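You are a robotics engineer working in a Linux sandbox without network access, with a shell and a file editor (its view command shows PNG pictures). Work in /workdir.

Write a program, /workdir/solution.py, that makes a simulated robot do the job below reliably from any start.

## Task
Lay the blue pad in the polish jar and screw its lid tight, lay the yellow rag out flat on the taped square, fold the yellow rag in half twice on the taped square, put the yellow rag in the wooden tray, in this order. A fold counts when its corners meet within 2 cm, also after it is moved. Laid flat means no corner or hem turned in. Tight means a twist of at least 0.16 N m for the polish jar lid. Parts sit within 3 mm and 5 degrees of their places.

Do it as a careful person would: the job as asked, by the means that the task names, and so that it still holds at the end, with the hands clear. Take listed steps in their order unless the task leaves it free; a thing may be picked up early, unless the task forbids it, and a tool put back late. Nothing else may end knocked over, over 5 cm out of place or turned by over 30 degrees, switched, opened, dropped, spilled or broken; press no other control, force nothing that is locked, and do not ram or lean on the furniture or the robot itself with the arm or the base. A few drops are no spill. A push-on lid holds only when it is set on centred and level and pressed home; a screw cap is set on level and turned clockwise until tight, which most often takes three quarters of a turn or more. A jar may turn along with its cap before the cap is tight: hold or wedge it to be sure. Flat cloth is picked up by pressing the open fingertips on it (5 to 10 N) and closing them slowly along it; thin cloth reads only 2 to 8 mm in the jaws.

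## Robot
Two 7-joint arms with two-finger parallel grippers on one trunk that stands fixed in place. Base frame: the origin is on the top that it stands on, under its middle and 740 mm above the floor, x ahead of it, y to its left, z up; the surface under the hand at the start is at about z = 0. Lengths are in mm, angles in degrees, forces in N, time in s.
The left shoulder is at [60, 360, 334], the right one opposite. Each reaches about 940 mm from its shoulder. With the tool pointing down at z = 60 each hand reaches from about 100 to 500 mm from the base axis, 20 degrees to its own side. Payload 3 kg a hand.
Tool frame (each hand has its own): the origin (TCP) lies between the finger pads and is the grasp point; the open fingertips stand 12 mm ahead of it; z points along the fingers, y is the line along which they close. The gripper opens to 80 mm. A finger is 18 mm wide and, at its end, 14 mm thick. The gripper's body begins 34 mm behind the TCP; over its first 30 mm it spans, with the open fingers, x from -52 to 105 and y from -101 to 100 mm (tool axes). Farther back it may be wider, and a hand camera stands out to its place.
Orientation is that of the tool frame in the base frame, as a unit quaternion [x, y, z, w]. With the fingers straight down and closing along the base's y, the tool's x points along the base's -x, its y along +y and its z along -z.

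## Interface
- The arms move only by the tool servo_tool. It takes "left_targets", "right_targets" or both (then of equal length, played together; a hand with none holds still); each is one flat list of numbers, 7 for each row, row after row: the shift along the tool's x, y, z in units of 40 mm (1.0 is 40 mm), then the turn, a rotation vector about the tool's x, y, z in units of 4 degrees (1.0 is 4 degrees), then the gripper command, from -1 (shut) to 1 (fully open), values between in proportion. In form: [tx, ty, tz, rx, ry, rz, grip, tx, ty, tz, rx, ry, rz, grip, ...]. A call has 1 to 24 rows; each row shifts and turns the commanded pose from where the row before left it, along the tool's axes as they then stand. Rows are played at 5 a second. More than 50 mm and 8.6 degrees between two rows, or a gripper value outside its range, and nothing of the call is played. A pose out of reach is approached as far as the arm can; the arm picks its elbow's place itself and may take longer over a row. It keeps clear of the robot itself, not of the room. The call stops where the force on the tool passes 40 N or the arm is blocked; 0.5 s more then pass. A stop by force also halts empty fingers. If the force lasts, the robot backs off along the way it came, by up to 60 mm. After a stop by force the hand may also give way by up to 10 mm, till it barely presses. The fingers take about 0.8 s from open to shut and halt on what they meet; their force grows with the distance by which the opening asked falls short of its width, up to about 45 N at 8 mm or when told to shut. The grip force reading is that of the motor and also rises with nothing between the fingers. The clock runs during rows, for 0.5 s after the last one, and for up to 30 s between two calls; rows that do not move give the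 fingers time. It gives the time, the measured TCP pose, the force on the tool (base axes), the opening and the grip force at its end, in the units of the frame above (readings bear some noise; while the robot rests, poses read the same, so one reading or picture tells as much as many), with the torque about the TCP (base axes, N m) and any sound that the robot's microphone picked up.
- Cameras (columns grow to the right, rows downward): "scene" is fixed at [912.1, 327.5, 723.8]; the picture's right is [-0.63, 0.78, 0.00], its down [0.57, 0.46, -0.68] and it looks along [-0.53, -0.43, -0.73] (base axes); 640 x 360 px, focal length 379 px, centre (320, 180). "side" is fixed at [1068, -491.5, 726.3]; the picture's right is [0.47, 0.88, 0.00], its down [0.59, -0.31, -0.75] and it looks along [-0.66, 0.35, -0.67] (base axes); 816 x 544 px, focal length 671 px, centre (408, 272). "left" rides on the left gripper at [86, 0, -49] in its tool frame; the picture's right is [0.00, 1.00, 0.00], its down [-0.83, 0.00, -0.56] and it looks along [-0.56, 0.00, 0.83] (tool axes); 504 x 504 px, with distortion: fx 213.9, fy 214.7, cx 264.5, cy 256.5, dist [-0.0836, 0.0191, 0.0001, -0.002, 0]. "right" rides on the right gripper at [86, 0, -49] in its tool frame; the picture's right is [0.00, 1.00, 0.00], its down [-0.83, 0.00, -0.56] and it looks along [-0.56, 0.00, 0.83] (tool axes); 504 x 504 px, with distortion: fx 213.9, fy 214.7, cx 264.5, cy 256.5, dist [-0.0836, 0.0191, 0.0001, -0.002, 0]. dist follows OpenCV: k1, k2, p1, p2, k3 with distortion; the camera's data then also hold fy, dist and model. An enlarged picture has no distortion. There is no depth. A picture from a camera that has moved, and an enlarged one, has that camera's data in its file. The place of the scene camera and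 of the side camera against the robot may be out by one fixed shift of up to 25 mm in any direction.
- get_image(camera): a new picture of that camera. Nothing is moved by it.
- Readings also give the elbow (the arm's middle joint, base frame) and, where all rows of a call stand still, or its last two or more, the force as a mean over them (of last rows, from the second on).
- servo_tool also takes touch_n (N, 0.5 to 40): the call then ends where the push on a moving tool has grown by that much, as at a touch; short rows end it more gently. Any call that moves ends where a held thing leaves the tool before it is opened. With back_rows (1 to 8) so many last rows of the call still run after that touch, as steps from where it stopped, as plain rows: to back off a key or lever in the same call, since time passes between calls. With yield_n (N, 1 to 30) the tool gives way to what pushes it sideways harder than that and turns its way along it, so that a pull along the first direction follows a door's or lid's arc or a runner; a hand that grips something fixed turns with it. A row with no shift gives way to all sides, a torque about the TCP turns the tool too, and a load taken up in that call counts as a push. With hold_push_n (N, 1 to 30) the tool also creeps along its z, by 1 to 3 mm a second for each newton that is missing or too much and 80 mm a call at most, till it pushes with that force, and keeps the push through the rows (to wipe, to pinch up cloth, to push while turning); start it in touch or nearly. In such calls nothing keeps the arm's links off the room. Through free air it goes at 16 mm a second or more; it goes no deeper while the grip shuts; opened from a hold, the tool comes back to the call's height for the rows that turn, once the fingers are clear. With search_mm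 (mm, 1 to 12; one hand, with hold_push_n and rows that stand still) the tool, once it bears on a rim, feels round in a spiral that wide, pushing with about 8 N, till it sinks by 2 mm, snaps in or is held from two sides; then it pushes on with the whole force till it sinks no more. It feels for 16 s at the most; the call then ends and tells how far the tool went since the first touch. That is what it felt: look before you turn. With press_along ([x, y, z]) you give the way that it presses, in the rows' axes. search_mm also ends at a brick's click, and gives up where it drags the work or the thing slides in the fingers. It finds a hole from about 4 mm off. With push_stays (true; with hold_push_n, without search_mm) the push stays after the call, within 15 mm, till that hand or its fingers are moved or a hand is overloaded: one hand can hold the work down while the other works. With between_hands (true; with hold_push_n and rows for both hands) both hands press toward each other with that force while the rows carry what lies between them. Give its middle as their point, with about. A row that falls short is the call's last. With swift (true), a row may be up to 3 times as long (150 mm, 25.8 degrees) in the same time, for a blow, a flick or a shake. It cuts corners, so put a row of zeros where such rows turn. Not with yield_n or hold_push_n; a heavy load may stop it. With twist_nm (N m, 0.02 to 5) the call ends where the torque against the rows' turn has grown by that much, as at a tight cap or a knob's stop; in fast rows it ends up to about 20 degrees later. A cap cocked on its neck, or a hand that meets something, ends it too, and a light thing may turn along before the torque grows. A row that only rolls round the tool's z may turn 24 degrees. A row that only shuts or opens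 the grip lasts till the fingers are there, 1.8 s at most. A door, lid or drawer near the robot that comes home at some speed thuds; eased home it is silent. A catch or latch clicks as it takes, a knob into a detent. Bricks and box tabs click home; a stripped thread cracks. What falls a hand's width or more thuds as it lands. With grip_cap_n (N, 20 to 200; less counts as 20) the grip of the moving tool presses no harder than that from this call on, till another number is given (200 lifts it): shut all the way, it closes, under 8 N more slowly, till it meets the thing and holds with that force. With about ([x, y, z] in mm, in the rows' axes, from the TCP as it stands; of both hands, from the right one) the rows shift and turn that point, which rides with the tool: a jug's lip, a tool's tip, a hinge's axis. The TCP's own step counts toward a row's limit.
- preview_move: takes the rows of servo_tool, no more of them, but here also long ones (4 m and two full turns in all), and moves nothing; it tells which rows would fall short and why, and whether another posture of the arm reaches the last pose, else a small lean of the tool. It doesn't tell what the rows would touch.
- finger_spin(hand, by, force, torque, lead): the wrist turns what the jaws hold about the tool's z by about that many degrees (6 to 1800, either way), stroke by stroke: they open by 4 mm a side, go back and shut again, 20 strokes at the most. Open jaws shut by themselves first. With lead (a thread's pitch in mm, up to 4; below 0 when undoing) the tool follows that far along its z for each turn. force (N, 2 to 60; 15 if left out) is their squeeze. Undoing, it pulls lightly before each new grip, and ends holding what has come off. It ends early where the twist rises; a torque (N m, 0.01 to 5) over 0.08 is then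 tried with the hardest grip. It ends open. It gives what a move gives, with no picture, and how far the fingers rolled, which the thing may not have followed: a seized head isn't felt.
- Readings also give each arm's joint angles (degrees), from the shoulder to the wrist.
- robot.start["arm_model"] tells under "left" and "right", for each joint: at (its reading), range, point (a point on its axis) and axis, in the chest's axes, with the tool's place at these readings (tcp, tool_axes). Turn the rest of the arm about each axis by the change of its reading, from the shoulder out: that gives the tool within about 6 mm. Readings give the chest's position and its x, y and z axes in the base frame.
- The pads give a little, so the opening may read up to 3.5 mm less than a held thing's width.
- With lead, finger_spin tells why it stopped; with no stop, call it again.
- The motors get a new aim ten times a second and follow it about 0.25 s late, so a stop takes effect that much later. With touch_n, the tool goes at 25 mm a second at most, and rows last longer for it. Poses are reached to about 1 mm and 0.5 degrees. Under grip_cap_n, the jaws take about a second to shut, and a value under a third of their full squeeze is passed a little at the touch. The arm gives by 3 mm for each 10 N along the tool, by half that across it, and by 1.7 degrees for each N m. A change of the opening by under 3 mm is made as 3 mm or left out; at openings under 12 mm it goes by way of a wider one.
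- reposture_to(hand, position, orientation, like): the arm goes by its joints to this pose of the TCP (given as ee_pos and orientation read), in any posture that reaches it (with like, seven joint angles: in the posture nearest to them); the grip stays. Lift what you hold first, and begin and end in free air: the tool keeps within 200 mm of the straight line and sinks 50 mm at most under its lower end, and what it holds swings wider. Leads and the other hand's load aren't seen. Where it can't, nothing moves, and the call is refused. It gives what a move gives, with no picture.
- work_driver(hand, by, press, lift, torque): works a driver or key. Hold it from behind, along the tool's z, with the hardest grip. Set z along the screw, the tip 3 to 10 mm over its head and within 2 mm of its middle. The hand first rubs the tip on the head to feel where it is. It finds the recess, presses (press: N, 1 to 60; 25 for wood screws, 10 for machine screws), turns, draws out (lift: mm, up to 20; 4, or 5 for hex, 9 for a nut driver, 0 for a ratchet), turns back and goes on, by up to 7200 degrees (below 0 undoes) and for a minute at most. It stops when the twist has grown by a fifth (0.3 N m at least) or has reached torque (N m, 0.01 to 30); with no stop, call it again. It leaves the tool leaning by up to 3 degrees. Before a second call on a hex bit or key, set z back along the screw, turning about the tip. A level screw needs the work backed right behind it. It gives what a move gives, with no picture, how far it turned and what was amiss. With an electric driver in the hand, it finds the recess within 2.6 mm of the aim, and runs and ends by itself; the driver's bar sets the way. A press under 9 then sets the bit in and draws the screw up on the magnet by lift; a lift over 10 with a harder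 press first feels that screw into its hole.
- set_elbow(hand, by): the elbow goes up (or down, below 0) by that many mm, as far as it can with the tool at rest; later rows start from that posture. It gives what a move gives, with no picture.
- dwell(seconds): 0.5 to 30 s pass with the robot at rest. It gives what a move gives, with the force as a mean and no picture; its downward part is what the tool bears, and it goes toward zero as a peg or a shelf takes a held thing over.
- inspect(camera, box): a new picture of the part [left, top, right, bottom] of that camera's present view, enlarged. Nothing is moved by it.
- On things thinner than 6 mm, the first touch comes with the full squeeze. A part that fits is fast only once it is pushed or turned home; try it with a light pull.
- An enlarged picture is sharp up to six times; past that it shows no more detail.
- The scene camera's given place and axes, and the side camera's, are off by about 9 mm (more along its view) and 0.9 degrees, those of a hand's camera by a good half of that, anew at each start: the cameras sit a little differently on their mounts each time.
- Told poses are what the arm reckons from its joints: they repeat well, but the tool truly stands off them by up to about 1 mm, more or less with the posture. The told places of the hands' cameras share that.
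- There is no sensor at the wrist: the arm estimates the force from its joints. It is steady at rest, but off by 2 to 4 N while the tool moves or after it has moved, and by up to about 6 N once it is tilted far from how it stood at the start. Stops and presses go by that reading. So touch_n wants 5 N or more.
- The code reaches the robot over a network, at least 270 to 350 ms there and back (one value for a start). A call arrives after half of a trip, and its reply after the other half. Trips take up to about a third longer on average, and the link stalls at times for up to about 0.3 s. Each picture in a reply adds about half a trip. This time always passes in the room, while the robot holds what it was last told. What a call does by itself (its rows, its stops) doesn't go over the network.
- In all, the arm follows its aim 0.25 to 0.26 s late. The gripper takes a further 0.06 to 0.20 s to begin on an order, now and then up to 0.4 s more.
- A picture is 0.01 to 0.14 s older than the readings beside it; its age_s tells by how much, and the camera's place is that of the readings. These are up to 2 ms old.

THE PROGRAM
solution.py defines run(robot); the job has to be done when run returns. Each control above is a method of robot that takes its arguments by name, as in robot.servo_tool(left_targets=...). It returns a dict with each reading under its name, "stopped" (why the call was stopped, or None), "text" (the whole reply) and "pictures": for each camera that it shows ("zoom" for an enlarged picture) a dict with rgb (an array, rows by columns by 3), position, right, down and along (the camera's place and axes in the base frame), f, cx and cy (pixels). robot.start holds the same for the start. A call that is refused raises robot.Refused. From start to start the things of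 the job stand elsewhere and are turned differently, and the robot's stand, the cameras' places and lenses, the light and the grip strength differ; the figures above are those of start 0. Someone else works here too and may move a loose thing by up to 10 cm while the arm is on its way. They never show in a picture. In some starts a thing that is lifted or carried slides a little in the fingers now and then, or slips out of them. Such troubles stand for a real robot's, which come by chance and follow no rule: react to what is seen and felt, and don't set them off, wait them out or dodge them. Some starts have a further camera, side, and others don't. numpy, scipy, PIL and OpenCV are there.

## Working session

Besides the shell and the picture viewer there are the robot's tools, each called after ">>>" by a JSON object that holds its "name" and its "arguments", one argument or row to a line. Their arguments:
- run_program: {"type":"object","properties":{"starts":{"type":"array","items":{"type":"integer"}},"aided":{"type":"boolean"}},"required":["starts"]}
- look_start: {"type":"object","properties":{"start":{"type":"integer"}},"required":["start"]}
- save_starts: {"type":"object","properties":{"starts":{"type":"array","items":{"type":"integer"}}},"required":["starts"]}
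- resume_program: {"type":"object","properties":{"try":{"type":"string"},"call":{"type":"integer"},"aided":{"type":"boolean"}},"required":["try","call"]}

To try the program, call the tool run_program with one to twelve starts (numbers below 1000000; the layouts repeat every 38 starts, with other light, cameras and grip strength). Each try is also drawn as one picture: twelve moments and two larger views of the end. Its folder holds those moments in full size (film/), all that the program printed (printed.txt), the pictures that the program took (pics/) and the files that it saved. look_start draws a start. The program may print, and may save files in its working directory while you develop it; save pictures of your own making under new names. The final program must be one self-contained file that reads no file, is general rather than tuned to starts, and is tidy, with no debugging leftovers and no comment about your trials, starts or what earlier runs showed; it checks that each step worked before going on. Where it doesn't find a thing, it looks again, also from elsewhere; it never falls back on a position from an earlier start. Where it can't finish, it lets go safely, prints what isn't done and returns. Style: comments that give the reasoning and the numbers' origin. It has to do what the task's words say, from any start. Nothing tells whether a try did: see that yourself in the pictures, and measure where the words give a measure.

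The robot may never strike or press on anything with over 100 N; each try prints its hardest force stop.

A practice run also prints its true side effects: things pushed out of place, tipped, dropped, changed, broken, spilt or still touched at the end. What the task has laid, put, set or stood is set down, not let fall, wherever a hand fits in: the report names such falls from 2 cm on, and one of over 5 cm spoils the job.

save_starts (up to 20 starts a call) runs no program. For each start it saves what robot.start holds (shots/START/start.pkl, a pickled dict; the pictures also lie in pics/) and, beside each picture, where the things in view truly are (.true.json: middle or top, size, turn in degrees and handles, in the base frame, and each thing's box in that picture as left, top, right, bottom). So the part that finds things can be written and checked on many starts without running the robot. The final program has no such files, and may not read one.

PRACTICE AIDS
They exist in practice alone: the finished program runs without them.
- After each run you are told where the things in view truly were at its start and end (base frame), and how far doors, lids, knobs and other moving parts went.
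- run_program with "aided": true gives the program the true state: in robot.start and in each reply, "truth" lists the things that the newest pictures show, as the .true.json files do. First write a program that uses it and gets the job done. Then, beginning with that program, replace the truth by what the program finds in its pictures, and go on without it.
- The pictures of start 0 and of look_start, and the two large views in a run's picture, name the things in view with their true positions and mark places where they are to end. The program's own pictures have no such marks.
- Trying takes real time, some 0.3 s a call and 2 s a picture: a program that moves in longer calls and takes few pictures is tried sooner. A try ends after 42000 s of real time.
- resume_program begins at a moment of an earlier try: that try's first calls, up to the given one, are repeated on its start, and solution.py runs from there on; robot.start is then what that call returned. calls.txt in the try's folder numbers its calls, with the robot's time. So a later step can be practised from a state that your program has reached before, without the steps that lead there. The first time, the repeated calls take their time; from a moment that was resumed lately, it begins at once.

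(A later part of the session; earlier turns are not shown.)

```bash
cd /workdir && for n in polish ragsee main; do echo "#### $n"; cat src/$n.py; done
```

```text
#### polish
class Polish:
    """The pad, the jar and its lid: the left hand's work, in the frame of the taped square."""

    # Camera places and yaws for a look from above; the first shows the bench's left part.
    LOOKOUTS = (((20, 320), 0), ((-70, 380), -50), ((20, 140), 20), ((60, 330), -150))
    # How far under a thing's top the fingertips go, the opening asked for, and the least opening
    # that shows a hold. The pad is soft: 10 mm of squeeze holds it with about 6 N.
    GRIPS = {JAR: (27, 0, 47), LID: (11, 0, 47), PAD: (8, 24, 24.6)}
    # The least support of a fit. The jar's edges give 0.5 or more, the others' 0.3, the bare bench 0.25 at most.
    FOUND = {JAR: 0.38, LID: 0.26, PAD: 0.26}
    START_YAW = 55  # a clockwise stroke begins at this end of the wrist's range

    def __init__(self, rig, eyes):
        self.rig, self.eyes = rig, eyes
        self.places = {JAR: [], PAD: [], LID: []}
        self.board = Box(self.LOOKOUTS[0][0], 0, 0)

    def do(self):
        """Looks at the jar and does what it needs next, so that whatever failed is done again."""
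        for _ in range(10):
            jar = self.find(JAR)
            # A jar on the board's edge would tip under the lid, one by the tape be hit later.
            if jar.tilt > 6 or jar.top[1] < 255:
                if self.take(jar):
                    self.set_down(JAR)
            elif not self.has_pad(jar):
                self.lay_pad(jar)
            elif self.close(jar):
                return
        raise Unfinished("the pad or the lid would not stay in place")

    def overlook(self, xy, yaw):
        axes, grid = down(yaw, 18), Grid(xy, 270, 1.5)
        self.rig.travel(left=(at(xy, 350) - axes @ self.eyes.lenses["left"].pos, axes))
        view = self.eyes.view("left")
        keep(self, "over", [view])  #dev
        for kind in self.places:
            # Half of the board's height serves for a thing on it as for one beside it.
            self.places[kind] = [place for place in spots(view, kind, grid, BOARD_TOP / 2 + kind.height)
                                 if self.rig.reaches("left", place[:2])]
        self.board = find_board(view, grid) or self.board

    def examine(self, kind, top):
        """Fits a thing to pictures from all round it, in which the camera's errors cancel."""
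        rig = self.rig
        yaws = sorted(self.START_YAW - 90 * np.arange(4), reverse=rig.yaw("left") > -80)
        rig.travel(left=(at(top, max(top[2] + 72, 105)), down(rig.yaw("left"))))
        views = []
        for yaw in yaws:
            rig.roll("left", rig.yaw("left") - yaw)
            views.append(self.eyes.close_view("left", top - UP * kind.height / 2, 55))
        thing = Thing(kind, views, top)
        keep(self, kind.name, views, thing, top)  #dev
        if kind is PAD and min(share(view, padness, thing.top, (0, 10)) for view in views) < 0.5:
            print("   not blue", [round(share(view, padness, thing.top, (0, 10)), 2) for view in views])  #dev
            return None  # the jar's mouth has much the same edges
        return thing if thing.fit > self.FOUND[kind] and thing.tilt < 40 else None

    def find(self, kind):
        """Tries where the thing was last seen, then looks over the bench from several places."""
        for lookout in (None, *self.LOOKOUTS):
            if lookout:
                self.overlook(*lookout)
            for place in self.places[kind][:2 if lookout else 1]:
                thing = self.examine(kind, place)
                if thing:
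                    self.places[kind] = [thing.top]
                    return thing
        raise Unfinished("the %s can't be found" % kind.name)

    def still_there(self, thing):
        """A last look, since someone may have moved it; a shift of 3 mm halves the support."""
        view = self.eyes.close_view("left", thing.top - UP * thing.kind.height / 2, 55)
        support = Edges(view).support(thing.kind, thing.pose[None])[0]
        print("   last look %s %.2f of %.2f" % (thing.kind.name, support, thing.fit))  #dev
        return support > 0.7 * thing.fit

    @staticmethod
    def has_pad(jar):
        """Blue fills the mouth from every side, and none shows over the rim."""
        mouth = jar.top - 2 * UP
        return all(share(view, padness, mouth, (0, 12)) > 0.7 and share(view, padness, mouth, (22, 28)) < 0.1
                   for view in jar.views)

    def holds(self, kind):
        return self.GRIPS[kind][2] < self.rig.width("left") < 2 * kind.radius + 4

    def grip_axes(self, thing, tcp, opening):
        """Axes for a grip along the thing's axis, at the yaw that best keeps the fingers and the
        gripper's body off what lies around."""
        lean = turn(np.cross(UP, thing.axis), thing.tilt)
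        ground = Grid(tcp, 130, 4).points().reshape(-1, 3)
        ground[self.board.inset(ground) > -2, 2] = BOARD_TOP
        around = np.concatenate([ground] + [Grid(places[0], kind.radius, 3).points(places[0][2]).reshape(-1, 3)
                                            for kind, places in self.places.items()
                                            if places and kind is not thing.kind])

        def cost(yaw):
            x, y, z = ((around - tcp) @ lean @ down(yaw)).T
            fingers = (np.abs(x) < 13) & (np.abs(np.abs(y) - opening / 2 - 8) < 13) & (z < TIPS + 1)
            body = (x > -55) & (x < 108) & (np.abs(y) < 103) & (z < -31)
            # On a leaning thing the camera goes to the high side and the jaws lie level.
            askew = thing.tilt * abs(wrap(yaw - bearing(thing.axis)))
            return 50 * fingers.sum() + 10 * body.sum() + askew / 10 + abs(yaw - self.rig.yaw("left")) / 5

        return lean @ down(min(np.arange(-250, 51, 5), key=cost))

    def take(self, thing):
        """Picks a thing up and holds it level. False, with empty jaws, if that fails."""
        rig = self.rig
        depth, squeeze, _ = self.GRIPS[thing.kind]
        opening = 2 * thing.kind.radius + 18
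        tcp = thing.top + thing.axis * (TIPS - depth)
        axes, above = self.grip_axes(thing, tcp, opening), tcp + 50 * thing.axis
        if not (rig.follow([dict(left=(at(above, rig.aim["left"][0][2]), axes, opening)), dict(left=(above,))])
                and self.still_there(thing)):
            return False
        if (rig.move(left=(tcp + (depth + 8) * thing.axis,), step=20)
                and rig.follow([dict(left=(tcp,), step=5)], touch_n=10)):
            rig.move(left=(None, None, squeeze))
        state(self, "gripped", False)  #dev
        gripped = self.holds(thing.kind)
        if not gripped:
            rig.move(left=(None, None, opening))
        rig.follow([dict(left=(tcp + 15 * thing.axis,), step=8), dict(left=(at(tcp, 105), down(rig.yaw("left"))))])
        return gripped and self.holds(thing.kind)

    def set_down(self, kind):
        """Stands what the hand holds on the nearest free part of the board."""
        rig = self.rig
        places = Grid(self.board.middle, 120, 4).points().reshape(-1, 3)
        room = np.minimum(self.board.inset(places) - 30, places[:, 1] - 280)
        for other, seen_at in self.places.items():
            if seen_at and other is not kind:
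                room = np.minimum(room, np.linalg.norm((places - seen_at[0])[:, :2], axis=1) - 70)
        way = np.linalg.norm((places - rig.pos("left"))[:, :2], axis=1)
        place = places[np.argmin(way - 20 * np.minimum(room, 0))]
        grip = kind.height - self.GRIPS[kind][0] + TIPS
        rig.follow([dict(left=(at(place, rig.aim["left"][0][2]),)),
                    dict(left=(at(place, BOARD_TOP + grip + 8),), step=20)])
        rig.lower("left", grip - 4)
        rig.release("left", 2 * kind.radius + 18)
        rig.move(left=(at(place, 120),), step=25)
        self.places[kind] = [at(place, BOARD_TOP + kind.height)]

    def carry(self, kind, jar):
        """Brings a thing over the jar. Returns the jar as it stands then, or None."""
        rig = self.rig
        if not self.take(self.find(kind)):
            return None
        above = jar.top + 72 * UP
        rig.follow([dict(left=(at(rig.pos("left"), above[2]),)), dict(left=(above,))])
        rig.roll("left", rig.yaw("left") - self.START_YAW)
        if not self.still_there(jar):
            jar = self.find(JAR)
            rig.move(left=(jar.top + 72 * UP,))
            rig.roll("left", rig.yaw("left") - self.START_YAW)
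        if not self.holds(kind):
            return None
        return jar if jar.tilt <= 6 else self.set_down(kind)

    def lay_pad(self, jar):
        """The fingers don't fit into the mouth, so they stop 2 mm over the rim, with the pad's
        lower part in it and a few mm left to sink."""
        rig = self.rig
        jar = self.carry(PAD, jar)
        if not jar:
            return
        rig.move(left=(jar.top + 26 * UP,), step=25)
        for _ in range(4):
            rig.follow([dict(left=(jar.top + (TIPS + 2) * UP,), step=4)], touch_n=10)
            rig.follow([dict(left=(None, None, self.GRIPS[PAD][1])), dict(left=(None, None, 42), rest=2),
                        dict(left=(jar.top + 34 * UP,), step=10)])
            # The soft pad can cling to a finger. It is then lowered and let go once more.
            blue = share(self.eyes.view("left"), padness, rig.pos("left") - 8 * UP, (0, 8))
            print("  cling %.2f" % blue)  #dev
            if blue < 0.3:
                break
            rig.move(left=(None, None, 2 * PAD.radius - 1))
        rig.move(left=(jar.top + 72 * UP,), step=20)
        self.places[PAD] = [jar.top]

    def close(self, jar):
        """Sets the lid on and screws it down. Its top stands 13 mm over the jar's where it rests
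        on the rim, 8 mm on the start of the thread and 2.5 mm when it is home."""
        rig = self.rig
        jar = self.carry(LID, jar)
        if not jar:
            return False
        rig.follow([dict(left=(jar.top + 24 * UP,), step=25), dict(left=(jar.top + 17 * UP,), step=4),
                    dict(left=(jar.top + 10.5 * UP,), step=1.5, rest=3)])
        state(self, "set on %.1f" % (rig.pos("left")[2] - jar.top[2]))  #dev
        if rig.pos("left")[2] > jar.top[2] + 12:
            rig.play({"left": [(*rig.aim["left"], 0)] * 3}, hold_push_n=10, search_mm=4)
            rig.sync(["left"])
            state(self, "searched")  #dev
        place = rig.pos("left")
        for attempt in range(3):
            place = self.screw(place, jar.top[2], regrip=attempt > 0)
            self.places[JAR], self.places[LID] = [at(place, jar.top[2])], [at(place, jar.top[2] + 5)]
            lid = self.examine(LID, self.places[LID][0])
            if not lid or any(share(view, padness, lid.top, (0, 20)) > 0.1 for view in lid.views):
                return False
            height, place = lid.top[2] - jar.top[2], lid.top
            print("  LID height %.1f tilt %.1f" % (height, lid.tilt))  #dev
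            if height < 4.2 and lid.tilt < 5:
                return True
            if height > 10 or lid.tilt > 7:
                break
        if self.take(lid):
            self.set_down(LID)
        return False

    def screw(self, place, jar_top, regrip):
        """The thread takes 450 degrees, which two strokes of the wrist cover. No second hand fits
        beside this one to hold the jar, so it is wedged between lid and board: under 30 N it turns
        along only at about 0.27 N m. Jaws would slide down the lid under that push, so the last
        stroke is made with the fingertips standing on it."""
        rig = self.rig
        for push in (20, 12):
            if regrip:
                rig.roll("left", rig.yaw("left") - self.START_YAW)
                rig.follow([dict(left=(at(place, max(place[2], jar_top + 4.5)), down(self.START_YAW), 66),
                                 step=15, rest=1), dict(left=(None, None, 0))])
            if not self.holds(LID):
                break
            rig.roll("left", 305, 13, hold_push_n=push, twist_nm=0.45)
            state(self, "stroke")  #dev
            rig.release("left", 66)
            place, regrip = rig.pos("left"), True
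        rig.follow([dict(left=(None, None, 66)), dict(left=(at(place, jar_top + TIPS + 18),), step=15)])
        rig.roll("left", rig.yaw("left") - self.START_YAW)
        rig.follow([dict(left=(None, down(self.START_YAW), 24)), dict(left=(at(place, jar_top + TIPS + 6),), step=4)])
        rig.play({"left": [(*rig.aim["left"], 24)] * 4}, hold_push_n=30)
        rig.sync(["left"])
        state(self, "pressed")  #dev
        rig.roll("left", 240, 10, hold_push_n=30)
        state(self, "tightened", True)  #dev
        rig.sync(["left"])
        rig.follow([dict(left=(rig.pos("left") + 15 * UP,), step=8), dict(left=(at(place, jar_top + 75), None, 66), step=20)])
        return place


#### ragsee
def yellowness(colours):
    """The rag reads 0.13; the top, the tape, the wood and the green board read about 0."""
    red, green, blue = np.moveaxis(colours, -1, 0)
    return np.minimum(2 * green - red - blue, (red - blue) / 2) / (red + green + blue + 15)


def woodiness(colours):
    """1 for the tray's brown, 0 for the grey top, the tape and the rag."""
    return np.clip((-blueness(colours) - 0.08) / 0.08, 0, 1) * (yellowness(colours) < 0.06)


Tip = namedtuple("Tip", "place inward angle")


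class Outline:
    """The rag's outline in a picture from above, on a grid of 1 mm."""

    def __init__(self, view, grid, z=2.0):
        yellow = cv2.GaussianBlur(yellowness(view.plan(grid, z)), (0, 0), 1.0)
        # The edge lies at about half the rag's value; the core keeps stray specks out.
        core = ndimage.binary_opening(yellow > 0.075, iterations=2)
        mask = (yellow > 0.055) & ndimage.binary_dilation(core, iterations=12)
        contours, _ = cv2.findContours(mask.astype(np.uint8), cv2.RETR_EXTERNAL, cv2.CHAIN_APPROX_NONE)
        contour = max(contours, key=cv2.contourArea, default=np.zeros((1, 1, 2), np.int32))
        self.mask = cv2.drawContours(np.zeros(grid.shape, np.uint8), [contour], 0, 1, -1)
        self.grid, self.points = grid, grid.place(contour[:, 0, ::-1])
        self.area = float(self.mask.sum())
        self.centre = grid.place(np.argwhere(self.mask).mean(axis=0))
        self.yaw = wrap(4 * cv2.minAreaRect(self.points.astype(np.float32))[2]) / 4
        # Counter-clockwise: far left, near left, near right, far right. Sides 0 to 3 (left, near,
        # right, far) each run from the corner of that number.
        diagonals = heading(self.yaw + np.array([45, 135, 225, 315]))
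        self.corners = self.points[(self.points @ diagonals.T).argmax(axis=0)]
        # Where lines fitted to the sides meet, a curled or blurred corner would lie if it were flat.
        lines = [self.line(side) for side in range(4)]
        meets = np.array([np.cross(lines[side - 1], lines[side]) for side in range(4)])
        if np.abs(meets[:, 2]).min() > 0.9:
            self.corners = meets[:, :2] / meets[:, 2:]
        self.sides = np.linalg.norm(np.roll(self.corners, -1, axis=0) - self.corners, axis=1)

    def edge(self, a, b, share=0.8):
        """The outline's points by the middle part of the line from a to b, and how far inside it they lie."""
        along, offsets = unit(b - a), self.points - (a + b) / 2
        depths = offsets @ across(along)
        near = (np.abs(offsets @ along) < share * length(b - a) / 2) & (np.abs(depths) < 70)
        return (self.points[near], depths[near]) if near.sum() > 1 else (np.array([a, b]), np.zeros(2))

    def line(self, side):
        points, _ = self.edge(self.corners[side], self.corners[(side + 1) % 4])
        way, point = cv2.fitLine(points.astype(np.float32), cv2.DIST_L1, 0, 0.01, 0.01).reshape(2, 2)
        return np.r_[across(way), -across(way) @ point]

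    def strays(self):
        """How far the outline strays from its four straight sides."""
        corners = self.corners.astype(np.float32)
        return max(abs(cv2.pointPolygonTest(corners, point, True)) for point in self.points[::2].tolist())

    def misfit(self, size):
        """By how many mm it differs from a rectangle of this size (along x and y)."""
        return max(np.abs(self.sides - np.tile(size, 2)).max(), self.strays())

    def middle(self, side, inset=0.0):
        """The middle of a side, moved in by `inset`, and the way inward."""
        a, b = self.corners[side], self.corners[(side + 1) % 4]
        inward = across(unit(b - a))
        return (a + b) / 2 + (np.median(self.edge(a, b, 0.15)[1]) + inset) * inward, inward

    def tips(self):
        """Where the outline comes to a point: (place, way inward, angle). The angle is the
        share of a disc around the point that the rag covers."""
        radius = 30
        offsets = np.indices((2 * radius + 1,) * 2) - radius
        disc = (np.hypot(*offsets) <= radius).astype(np.float32)
        rows, columns = np.round(self.grid.cell(self.points)).astype(int).T
        cover, x, y = (cv2.filter2D(self.mask.astype(np.float32), -1, kernel)[rows, columns]
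                       for kernel in (disc, *(disc * offsets).astype(np.float32)))
        angles = 360 * cover / disc.sum()
        found = []
        for i in np.argsort(angles):
            if angles[i] < 150 and all(length(self.points[i] - tip.place) > 40 for tip in found):
                found.append(Tip(self.points[i], unit([x[i], y[i]]), float(angles[i])))
        return found


def sharpest_line(view, grid, z):
    """The contrast of the strongest fine line (under 1 mm wide, some 15 mm long) on the rag, leaving
    out 14 mm along its outline, where the layers' edges lie."""
    plan = view.plan(grid, z)
    rag = ndimage.binary_fill_holes(cv2.GaussianBlur(yellowness(plan), (0, 0), 2) > 0.06)
    inside = ndimage.binary_erosion(rag, np.ones((3, 3)), int(14 / grid.step))
    bright = np.log(plan.sum(-1) + 15)
    offsets = np.moveaxis(np.indices((61, 61)) - 30, 0, -1) * grid.step
    sharpest = 0.0
    for angle in range(0, 180, 10):
        along, beside = np.moveaxis(offsets @ heading([angle, angle + 90]).T, -1, 0)
        narrow, wide = (np.exp(-(along / 6) ** 2 / 2 - (beside / width) ** 2 / 2) for width in (0.3, 0.6))
        lines = cv2.filter2D(bright, -1, (narrow / narrow.sum() - wide / wide.sum()).astype(np.float32))
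        sharpest = max(sharpest, float(np.abs(lines * inside).max()))
    return sharpest


def find_tray(view, around):
    """The tray's rim as a Box, or None: the square with wood just inside its edge and none
    just outside. The fit is 1 when that holds all round; blur leaves about 0.8 of it."""
    grid = Grid(around, 360, 2)
    wood = woodiness(view.plan(grid, TRAY_RIM)).astype(np.float32)
    offsets = np.moveaxis(np.indices((141, 141)) - 70, 0, -1) * grid.step
    best = (0.55, None)
    for yaw in np.arange(-45, 45, 1.5):
        out = np.abs(offsets @ heading([yaw, yaw + 90]).T).max(axis=-1) - TRAY_SIDE / 2
        inside, outside = (out > -10) & (out < 0), (out > 0) & (out < 10)
        fit = cv2.filter2D(wood, -1, (inside / inside.sum() - outside / outside.sum()).astype(np.float32))
        if fit.max() > best[0]:
            best = (fit.max(), Box(grid.place(np.unravel_index(fit.argmax(), fit.shape)), TRAY_SIDE / 2, yaw))
    return best[1]


#### main
def run(robot):
    rig = Rig(robot)
    undone = ["the pad in the jar and its lid tight", "the rag laid flat, folded twice and put in the tray"]
    try:
        eyes = Eyes(rig)
        rig.travel(right=Rag.PARKED["right"])
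        polish = Polish(rig, eyes)
        polish.do()
        print("JAR DONE t%d" % rig.now["time"])  #dev
        undone.pop(0)
        Rag(rig, eyes, polish.places[JAR][0]).do()
        print("RAG DONE t%d" % rig.now["time"])  #dev
    except Exception as why:  # whatever went wrong, the hands must still let go and clear the work
        print(__import__("traceback").format_exc())  #dev
        print("Not done: %s. Reason: %s" % ("; ".join(undone), why))
    rig.clear()
```

```bash
cd /workdir && for n in tape round dev dev2 dev3 dev4 m33; do echo "#### $n"; cat src/$n.py; done; diff old/src47/rag.py src/rag.py | sed -n 1,200p
```

```text
#### tape
def table_colour(view):
    """The mean colour of the grey top in this picture: the camera's white balance."""
    colours = view.plan(Grid((480, -100), (200, 350), 5)).reshape(-1, 3)
    grey = np.ptp(colours, axis=1) < 0.3 * colours.max(axis=1)
    colour = np.median(colours[grey], axis=0) if grey.sum() > 50 else np.ones(3)
    return colour / colour.mean()


def blueness(colours):
    """Of white-balanced colours: the top reads 0, tape and pad 0.2, rag and wood -0.3."""
    return (colours[..., 2] - colours[..., 0]) / (colours.sum(-1) + 15)


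class Square:
    """The taped square: four strips, each a line normal . p = offset on the top."""

    def __init__(self, angles, offsets):
        self.angles, self.offsets = np.array(angles, float), np.array(offsets, float)

    @property
    def normals(self):
        return heading(self.angles)

    @property
    def corners(self):
        n, d = self.normals, self.offsets
        return np.array([np.linalg.solve(n[[i - 1, i]], d[[i - 1, i]]) for i in range(4)])

    @property
    def centre(self):
        return self.corners.mean(axis=0)

    @property
    def yaw(self):
        return float(np.mean(self.angles - [0, 90, 180, 270]))


def find_square(views):
    """A first fit: the turn at which the blue on the top falls into two pairs of lines."""
    grid = Grid((450, -150), (330, 450), 3)
    blue = sum((blueness(v.plan(grid)) > 0.1).astype(int) for v in views)
    points = grid.place(np.argwhere(blue >= 2))
    if len(points) < 500:
        return None
    best = (0, None)
    for yaw in np.arange(-45, 45, 1.0):
        score, lines = 0, []
        for normal in heading([yaw, yaw + 90]):
            counts = np.bincount((points @ normal + 1500).astype(int), minlength=3000)
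            counts = ndimage.gaussian_filter1d(counts.astype(float), 6)
            first = counts.argmax()
            score += counts[first]
            counts[max(first - 150, 0):first + 150] = 0
            score += counts.max()
            lines.append(sorted([first - 1500, counts.argmax() - 1500]))
        if score > best[0]:
            (x0, x1), (y0, y1) = lines
            best = (score, Square(yaw + np.array([0, 90, 180, 270]), [x1, y1, -x0, -y0]))
    return best[1]


def tape_marks(view, square):
    """Where the middle of each strip shows in a picture: (directions, strip numbers)."""
    across = np.arange(-30, 30.1, 1.0)
    corners, marks, strips = square.corners, [], []
    for i, normal in enumerate(square.normals):
        along = np.linspace(corners[i], corners[(i + 1) % 4], 40)[4:-4]
        points = along[:, None] + across[None, :, None] * normal
        colours = view.sample(np.dstack([points, np.zeros(points.shape[:2])]))
        for row, colour in zip(points, colours):
            blue = blueness(colour)
            on = np.flatnonzero(blue > blue.max() / 2)
            if blue.max() < 0.13 or not 13 <= len(on) <= 26 or np.ptp(on) >= len(on):
                continue
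            a, b = on[0], on[-1]
            if a < 6 or b > len(across) - 7:
                continue
            # Bare top must show on both sides, or a finger or the rag shifts the middle.
            beside = colour[[a - 6, b + 6]]
            bright = beside.sum(-1)
            if np.abs(blueness(beside)).max() > 0.05 or bright.min() < 0.8 * bright.max():
                continue
            weight = np.clip(blue[a - 5:b + 6] / blue.max() - 0.2, 0, 0.6)
            marks.append([*(weight @ row[a - 5:b + 6] / weight.sum()), 0.0])
            strips.append(i)
    if not marks:
        return np.zeros((0, 3)), np.zeros(0, int)
    return view.flat_pixels(view.project(marks)), np.array(strips)


def calibrate(views, square):
    """Fits both hand cameras' mounts and the square, so that every picture shows the
    tape in the same place. `views` maps a hand to its pictures."""
    mounts = np.zeros((2, 6))
    spread = np.array([0.5, 0.5, 0.5, 5.0, 5.0, 10.0])  # about the stated error of a mount
    for _ in range(2):
        seen = [(k, v, *tape_marks(v, square)) for k, hand in enumerate(HANDS) for v in views[hand]]

        def misfit(x):
            lines, errors = Square(x[12:16], x[16:20]), []
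            for k, view, flat, strips in seen:
                view.remount(x[6 * k:6 * k + 6])
                spots = view.on_plane(flat)
                off = (spots[:, :2] * lines.normals[strips]).sum(-1) - lines.offsets[strips]
                errors.append(off * 350 / np.linalg.norm(spots - view.pos, axis=1))
            return np.concatenate(errors + [(x[:12].reshape(2, 6) / spread).ravel() * 0.5])

        fit = least_squares(misfit, np.r_[mounts.ravel(), square.angles, square.offsets],
                            loss="soft_l1", f_scale=0.7)
        mounts, square = fit.x[:12].reshape(2, 6), Square(fit.x[12:16], fit.x[16:20])
        errors = misfit(fit.x)[:-12]
    return dict(zip(HANDS, mounts)), square, errors
#### round
def warmth(colours):
    """1 for the jar's brown, its label and its wax; 0 for the top and the board."""
    return np.clip((-blueness(colours) - 0.04) / 0.08, 0, 1)


def greenness(colours):
    red, green, blue = np.moveaxis(colours, -1, 0)
    return (green - np.maximum(red, blue)) / (red + green + blue + 15)


def darkness(colours):
    """1 for the lid's black. The board in shadow is as dark, but green."""
    red, green, blue = np.moveaxis(colours, -1, 0)
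    total = colours.sum(-1) + 15
    dark = np.clip(np.log(0.75 * np.percentile(total, 70) / total) / 0.5, 0, 1) * (total > 15)
    return dark * np.clip(1.5 - (np.abs(green - red) + np.abs(green - blue)) / total / 0.08, 0, 1)


def padness(colours):
    return np.clip((blueness(colours) - 0.05) / 0.12, 0, 1)


# A round thing: its radius and height, how to tell its colour, the band (radii) in which that
# colour shows from above, and the circles that show as edges. A circle is (radius, height,
# side); it shows on the camera's side (1), on the far side (-1) or all round (0).
Kind = namedtuple("Kind", "name radius height colour band circles")
JAR = Kind("jar", 26, 51, warmth, (0, 24),
           ((19.5, 51, 0), (22.3, 49.5, -1), (26, 32.5, 1), (26, 5.5, 1), (26, 0.5, 1)))
LID = Kind("lid", 27, 14, darkness, (0, 25), ((26.5, 12.7, -1), (25, 14, 1), (26.5, 0, 1)))
PAD = Kind("pad", 17, 16, padness, (0, 16), ((16.7, 14.5, -1), (15.3, 16, 1), (16.7, 0.5, 1)))


def spots(view, kind, grid, z):
    """Likely places of a thing in a picture from above, best first."""
    like = kind.colour(view.plan(grid, z)).astype(np.float32)
    reach = int((kind.radius + 14) / grid.step)
    radii = np.hypot(*np.indices((2 * reach + 1,) * 2) - reach) * grid.step
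    inside = (radii >= kind.band[0]) & (radii <= kind.band[1])
    outside = (radii > kind.radius + 5) & (radii < kind.radius + 13)
    score = cv2.filter2D(like, -1, (inside / inside.sum() - outside / outside.sum()).astype(np.float32))
    score = np.pad(cv2.GaussianBlur(score, (0, 0), 2)[reach:-reach, reach:-reach], reach)
    peaks = np.argwhere((score == ndimage.maximum_filter(score, 2 * reach)) & (score > 0.3))
    return [at(grid.place(p), z) for p in sorted(peaks, key=lambda p: -score[tuple(p)])]


def find_board(view, grid):
    """What shows of the green board (230 by 80 mm) as a Box, or None."""
    green = cv2.GaussianBlur(greenness(view.plan(grid, BOARD_TOP)), (0, 0), 1.5) > 0.012
    labels, count = ndimage.label(ndimage.binary_opening(green, iterations=3))
    if not count:
        return None
    cells = np.argwhere(labels == 1 + np.bincount(labels.ravel())[1:].argmax())
    middle, size, yaw = cv2.minAreaRect(grid.place(cells).astype(np.float32))
    return Box(middle, np.array(size) / 2, yaw) if 120 < max(size) < 260 else None


def share(view, colour, centre, radii):
    """How much of a level ring between two radii shows this colour."""
    points = Grid(centre, radii[1]).points(centre[2])
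    off = np.linalg.norm(points - centre, axis=-1)
    return float(colour(view.sample(points))[(off >= radii[0]) & (off <= radii[1])].mean())


class Edges:
    """Colour edges of a picture at several blurs, as a tensor that gives their strength
    across any direction. The logarithm makes them the same in light and in shadow."""

    BLURS = (12, 6, 3, 1.5)

    def __init__(self, view):
        self.view, self.tensors = view, {}
        log = np.log(view.rgb + 12)
        log += 1.5 * (log - log.mean(axis=-1, keepdims=True))  # shadows have no hue edge
        for blur in self.BLURS:
            soft = cv2.GaussianBlur(log, (0, 0), blur) * blur
            y, x = np.gradient(soft, axis=(0, 1))
            self.tensors[blur] = np.dstack([(x * x).sum(-1), (x * y).sum(-1), (y * y).sum(-1)])

    def support(self, kind, poses, blur=BLURS[-1]):
        """For each pose (middle of the top, lean in x and y), how well its circles lie on
        edges, from 0 to 1."""
        axis = np.column_stack([poses[:, 3:], np.ones(len(poses))])
        axis /= np.linalg.norm(axis, axis=1, keepdims=True)
        side = np.cross(axis, self.view.pos - poses[:, :3])
        side /= np.linalg.norm(side, axis=1, keepdims=True)
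        toward = np.cross(side, axis)
        strengths = []
        for radius, height, part in kind.circles:
            ring = heading(np.linspace(*{1: (-72, 72, 20), -1: (80, 280, 28), 0: (0, 351, 40)}[part]))
            pixels = self.view.project((poses[:, :3] - (kind.height - height) * axis)[:, None] + radius * (
                ring[:, :1] * toward[:, None] + ring[:, 1:] * side[:, None])).astype(np.float32)
            x, y = np.moveaxis(np.gradient(pixels, axis=1), -1, 0)
            xx, xy, yy = np.moveaxis(cv2.remap(self.tensors[blur], pixels[..., 0], pixels[..., 1],
                                               cv2.INTER_LINEAR), -1, 0)
            energy = np.maximum(xx * y * y - 2 * xy * x * y + yy * x * x, 0)
            strengths.append(np.sqrt(energy / (x * x + y * y + 1e-6)))
        strengths = np.concatenate(strengths, axis=1)
        return (strengths / (strengths + 0.1)).mean(axis=1)


class Thing:
    """Where a round thing is, fitted to the edges in one or more pictures by a random
    search that narrows as the blur is taken off."""

    def __init__(self, kind, views, top):
        edges = [Edges(view) for view in views]
        random = np.random.default_rng(0)
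        found = []
        for leaning in (0.05, 0.3):  # once as if it stood level, once as if it leant on something
            mean, covariance = np.r_[top, 0, 0], np.diag(np.square([4, 4, 6, leaning, leaning]))
            for blur in np.repeat(Edges.BLURS, 5):
                poses = random.multivariate_normal(mean, covariance, 600)
                best = poses[np.argsort(-sum(e.support(kind, poses, blur) for e in edges))[:50]]
                covariance = 0.25 * covariance + (best - mean).T @ (best - mean) / len(best)
                mean = best.mean(axis=0)
            found.append(([float(e.support(kind, mean[None])[0]) for e in edges], mean))
        fits, self.pose = max(found, key=lambda f: sum(f[0]))
        self.kind, self.views, self.fit = kind, views, min(fits)
        self.top, self.axis = self.pose[:3], unit([*self.pose[3:], 1])
        self.tilt = float(np.degrees(np.arccos(self.axis[2])))


#### dev
import builtins, os
def start_no(): return int(os.getcwd().split('start')[-1].split('_')[0])
_log=open('log.txt','a')
def print(*a):
    builtins.print(*a,file=_log,flush=True)
def rag(r):
    t=[t for t in r.get('truth',[]) if t['name']=='yellow rag']
    return t[0] if t else None
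def ragp(r):
    t=rag(r)
    return f"RAG {[[int(x) for x in c] for c in t['own_corners']]} open {t['lies_open']} top {t['top_z']}" if t else 'RAG none'

_play=Rig.play
def _logged(self,paths,**o):
    ok=_play(self,paths,**o)
    why=self.now['stopped'] or 'reach '+' '.join(l for l in self.now['text'].split('\n') if 'out of reach' in l)
    if not ok and 'as much as was asked' not in why: print('    cut',int(self.now['time']),why[:150],*[lst(self.now[h+'_joint angles']) for h in paths])
    return ok
Rig.play=_logged
#### dev2
import pickle
np.set_printoptions(precision=0, suppress=True, linewidth=200)
VAR={}
def lst(a): return str(np.round(a).astype(int).tolist()).replace(' ','')
def TC(job,fresh=True,cam='right'):
    r=job.rig.robot.get_image(camera=cam) if fresh else job.eyes.reply
    t=rag(r)
    if not t and fresh: t=rag(job.rig.robot.get_image(camera='scene'))
    return (np.array([job.rig.frame.point(c) for c in t['own_corners']]),t) if t else (None,None)
def order(job,C):
    # corners in the order far right, far left, near left, near right of the last flat state
    if C is None: return C
    d=[length(C[i]-C[i-1]) for i in range(4)]
    if min(d)>280: job.order=[int((C[:,:2]@v).argmax()) for v in ((1,-1),(1,1),(-1,1),(-1,-1))]
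    return C[getattr(job,'order',[0,1,2,3])]
def offs(C,u):
    v=across(u); D=(C[:,:2]-C[1,:2])@np.array([u,v]).T
    return 'u'+lst(D[:,0])+' v'+lst(D[:,1])+' max %d'%max(length(a-b) for a in C for b in C)
def describe(C,t,u=np.array([1.,0])):
    d=lambda i,j:length(C[i]-C[j]); big=max(d(i,j) for i in range(4) for j in range(4))
    if big<110: return 'Q '+offs(C,u)+' z'+lst(C[:,2])+' top %d'%t['top_z']
    if max(d(0,1),d(2,3))<80: return 'H far'+lst((C[0]-C[1])[:2])+' near'+lst((C[3]-C[2])[:2])+' top %d'%t['top_z']
    if t['lies_open']>.85: return 'F '+lst([d(1,2),d(2,3),d(3,0),d(0,1)])+' z'+lst(C[:,2])+' mid'+lst(C.mean(0)[:2])+' top %d %.2f'%(t['top_z'],t['lies_open'])
    return 'C '+lst(C[:,:2])+' top %d %.2f'%(t['top_z'],t['lies_open'])
def save(tag,view,**k):
    n=len([f for f in os.listdir('.') if f.startswith('look')])
    pickle.dump(dict(view=dict(view.__dict__,rgb=view.rgb.clip(0,255).round().astype('u1')),**k),open('look%02d_%s.pkl'%(n,tag),'wb'))
def seen(job,o,view,u=np.array([1.,0])):
    C,t=TC(job,False); C=order(job,C); job.look_y=-1 if o.centre[1]<-220 else 0
    if view: save('look',view,C=C,t=t)
    print('SEEN t%d'%job.rig.now['time'],lst(o.sides),'s%d'%o.strays(),'A%.1f'%(o.area/1e3),'|',describe(C,t,u) if t else '')
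def gather(job,tag,v):
    K,t=TC(job); u=-across(v)
    if not t: return tag
    K=K[getattr(job,'order',[0,1,2,3])]
    return '%s f%d n%d sk%d'%(tag,(K[1]-K[0])[:2]@u,(K[3]-K[2])[:2]@u,(K[2]+K[3]-K[0]-K[1])[:2]@v/2)
def closeup(job,o,tag):
    job.rig.travel(right=(at(o.centre+[0,55],230),down(90,30),80))
    v=job.eyes.close_view('right',at(o.centre,8),125); C,t=TC(job,False); save(tag,v,C=order(job,C),t=t,centre=o.centre)
def forced(job):
    f=job.tries<=VAR.get('again',0)
    return f
def quick(job,yaw):
    C,t=TC(job); C=order(job,C)
    return describe(C,t,heading(yaw)) if t else ''
def ruin(job):
    # after the tray, or when told, the good fold is undone to practise the recovery
    return job.look_y<0
def run(robot):
    try: main(robot)
    except Exception:
        import traceback; print(traceback.format_exc())
#### dev3
import pickle
NAMES={'jar':'polish jar','pad':'blue polish pad','lid':'polish jar lid'}
def true_things(job,r):
    return {k:(job.rig.frame.point(t['centre']),t['yaw'],t['tilt']) for k,n in NAMES.items() for t in r.get('truth',[]) if t['name']==n and 'centre' in t}
def f1(a): return str(np.round(np.asarray(a,float),1).tolist()).replace(' ','')
def keep(job,tag,views,thing=None,top=None):
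    T=true_things(job,job.eyes.reply); n=len([f for f in os.listdir('.') if f.startswith('keep')])
    D=[dict(v.__dict__,rgb=v.rgb.clip(0,255).round().astype('u1')) for v in views]
    pickle.dump(dict(views=D,T=T,top=top,pose=thing.pose if thing else None),open('keep%02d_%s.pkl'%(n,tag),'wb'))
    if thing:
        c=thing.top-thing.axis*thing.kind.height/2; t=T.get(tag)
        print('SAW t%d'%job.rig.now['time'],tag,f1(thing.top),'t%.0f fit %.2f'%(thing.tilt,thing.fit),*(('err',f1(c-t[0]),'t%d'%t[2]) if t else ()))
def state(job,tag,look=True):
    g=job.rig; r=g.now; s=''
    if look:
        T=true_things(job,g.robot.get_image(camera='left'))
        if 'jar' in T:
            j=T['jar']; s='jar%s y%d t%d'%(lst(j[0]),j[1],j[2])+''.join(' %s%s y%d t%d'%(k,lst(T[k][0]-j[0]),wrap(T[k][1]-j[1]),T[k][2]) for k in ('pad','lid') if k in T and length(T[k][0]-j[0])<60)
    print('  %s t%d'%(tag,r['time']),f1(g.pos('left')),'F'+lst(g.force('left')),'M%.2f w%.1f g%d'%(r['left_moment'][2],g.width('left'),r['left_finger_force']),s)
#### dev4
VAR.update(tmax=800)
def state(job,tag,look=False,_s=state): _s(job,tag,look)
def seen(job,o,view,u=np.array([1.,0])):
    C,t=TC(job,False); C=order(job,C)
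    save('look',view,C=C,t=t,centre=o.grid.place(np.array(o.grid.shape)/2))
    print('SEEN t%d'%job.rig.now['time'],lst(o.sides),'s%d'%o.strays(),'A%.1f'%(o.area/1e3),'|',describe(C,t,u) if t else '')
def keep(job,tag,views,thing=None,top=None):
    if thing:
        t=true_things(job,job.eyes.reply).get(tag); c=thing.top-thing.axis*thing.kind.height/2
        print('SAW t%d'%job.rig.now['time'],tag,f1(thing.top),'t%.0f fit %.2f'%(thing.tilt,thing.fit),*(('err',f1(c-t[0]),'t%d'%t[2]) if t else ()))
def side_seen(job,view,o,hand,gaps):
    C,t=TC(job,False); save('side'+hand,view,C=C,t=t,centre=(0,0),corners=o.corners)
    if hand=='right': print('  gaps',lst(gaps),'z',lst([C[np.linalg.norm(C[:,:2]-c,axis=1).argmin(),2] for c in o.corners]) if t else '')
_run=run
def mock_run(robot):
    g=Rig(robot); e=Eyes(g)
    r=Rag(g,e,at((0,300),63)); r.tray=Box((30,-350),120,5); globals()['find_tray']=lambda *a:Box((30,-350),120,5)
    o=r.look(); r.open_up(o); r.shake_out(o,True); r.fold_first(o); r.fold_second(o); w=g.width; g.width=lambda h:5; r.put_away(o); r.is_plain(o.centre,4); VAR['tmax']=500
    r.do(); g.clear(); print('END')
def run(robot):
    if 'mock' in os.getcwd(): return mock_run(robot)
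    setup(); print('VAR',*['%s=%s'%x for x in VAR.items()])
    _run(robot)
#### m33
def setup(): pass
9c9
<               "right": (np.array([0.0, -300, 300]), down(60), 80)}
---
>               "right": (np.array([-40.0, -450, 300]), down(60), 80)}
16c16
<         self.area, self.stalls = 0, 0  # its area before the last spreading; spreadings that gained nothing
---
>         self.areas = []  # its areas before each spreading since it was last folded or shaken out
34c34
<             print("  STEP", step.__name__, "stalls", self.stalls, "ext %d" % np.abs(outline.corners).max())  #dev
---
>             print("  STEP", step.__name__, "stalls", self.stalls(), "ext %d" % np.abs(outline.corners).max())  #dev
44,45c44
<         leeway = min(self.stalls, 5)
<         gaps = self.corner_gaps(outline) if outline.misfit(size) < 11 + leeway else None  #dev
---
>         leeway = min(self.stalls(), 5)
47c46
<                 and max(gaps) < VAR["gap"] + leeway / 2):
---
>                 and self.corners_lie_flat(outline, leeway / 2)):
51d49
<             [self.is_plain(corner - 50 * unit(corner - outline.centre), 4) for corner in outline.corners[2:]]  #dev
57,59c55,63
<     def corner_gaps(self, outline):
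<         """How far the cloth falls short of each corner as seen from beside the square. From above,
<         a corner that stands up leans outward and seems to be in its place; a fold would tuck it in."""
---
>     def stalls(self, limit=np.inf):
>         """How many of the last spreadings gained nothing, counted while the area was under a limit."""
>         last = list(itertools.takewhile(lambda area: area < limit, self.areas[::-1]))
>         return sum(new < old + 5e3 for new, old in zip(last, last[1:]))
> 
>     def corners_lie_flat(self, outline, leeway):
>         """From above, a corner that stands up leans outward and seems to be in its place; a fold
>         would tuck it in. Seen from beside the square it moves in by half its height, and ends
>         farther from where the sides meet than the 11 mm that a curved hem accounts for."""
62c66
<         gaps = []
---
>         excess = []
66,68c70,75
<             gaps += [np.linalg.norm(points - corner, axis=1).min() for corner in corners]
<             side_seen(self, view, outline, hand, gaps)  #dev
<         return gaps
---
>             for corner in corners:
>                 outward = unit(np.sign(corner - outline.centre))
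>                 excess += [(outline.points @ outward).max() - (points @ outward).max() - 6.5,
>                            np.linalg.norm(points - corner, axis=1).min() - 11]
>             side_seen(self, view, outline, hand, excess)  #dev
>         return max(excess) < leeway
133,134c140,141
<     def pick(self, grips, z=PINCH_Z, deeper=0):
<         """Pinches; a hand that comes up empty tries again, pressing harder and `deeper` mm farther in."""
---
>     def pick(self, grips, z=PINCH_Z, deeper=0, least=HELD):
>         """Pinches; a hand that reads less than `least` tries again, pressing harder and `deeper` mm farther in."""
140c147
<                      for hand, (xy, yaw, opening) in grips.items() if not self.holds(hand)}
---
>                      for hand, (xy, yaw, opening) in grips.items() if self.rig.width(hand) <= least}
195c202
<         self.stalls += outline.area < self.area + 5e3
---
>         self.areas.append(outline.area)
197c204
<         stuck = folded or self.stalls > (2 if outline.area < 95e3 else 4 if outline.area < 112e3 else 8)
---
>         stuck = folded or self.stalls(95e3) > 2 or self.stalls(112e3) > 4 or self.stalls() > 12
199c206
<         self.folds, self.area = 0, outline.area
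---
>         self.folds = 0
203c210
<             self.area, self.stalls = 0, 0
---
>             self.areas = []
230c237
<             rig.follow([leg(120, 370, step=VAR["st"])], touch_n=VAR["tn"])
---
>             rig.follow([leg(120, 370, step=3.3)], touch_n=7)
283,284c290
<         corner on corner, and are laid down as one. The upper half needs 4 mm less than the lower
<         one, whose hem drags, so the grips lie 2 mm to its side."""
---
>         corner on corner, and are laid down as one. A tuft thinner than 1.8 mm would slip."""
286,287c292,293
<         self.folds, self.area, self.stalls = 1, 0, 0
<         grips = {hand: (xy - [0, VAR["sh"]], bearing(inward), 52)
---
>         self.folds, self.areas = 1, []
>         grips = {hand: (xy - [0, 2], bearing(inward), 52)
289c295
<         if not self.pick(grips):
---
>         if not self.pick(grips, least=1.8):
336c342
<         def leg(x, z, roll=0, **options):
---
>         def leg(x, z, roll, **options):
338c344
<             lean, deeper = turn((0, 1, 0), roll), np.array([12, 0, 0] if roll else [0, 0, 12])
---
>             lean, deeper = turn((0, 1, 0), roll), np.array([0, 0, 12] if roll > 30 else [12, 0, 0])
341a348,349
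>         # Layers slide on each other where they bend, and stay so once their hems have landed. So the
>         # hands lean well over beforehand; low down, the grippers' bodies allow only 30 degrees.
344,347c352,355
<                     leg(-47, hang + 50, step=25, rest=3)])
<         # The hands lean at the end, since four layers let go upright would stay standing.
<         rig.follow([leg(-135, hang + 28, step=48), leg(-100, hang - 5, step=49), leg(-55, hang - 26, step=49),
<                     leg(hang - 103, 40.5, 30, step=25), leg(hang - 75, 32.5, 30, step=12)])
---
>                     leg(-47, hang + 50, 55, step=25, rest=3)])
>         rig.follow([leg(-135, hang + 28, 55, step=48), leg(-100, hang - 5, 55, step=49),
>                     leg(-55, hang - 26, 55, step=49), leg(hang - 103, 40.5, 30, step=25),
>                     leg(hang - 75, 32.5, 30, step=12)])
```

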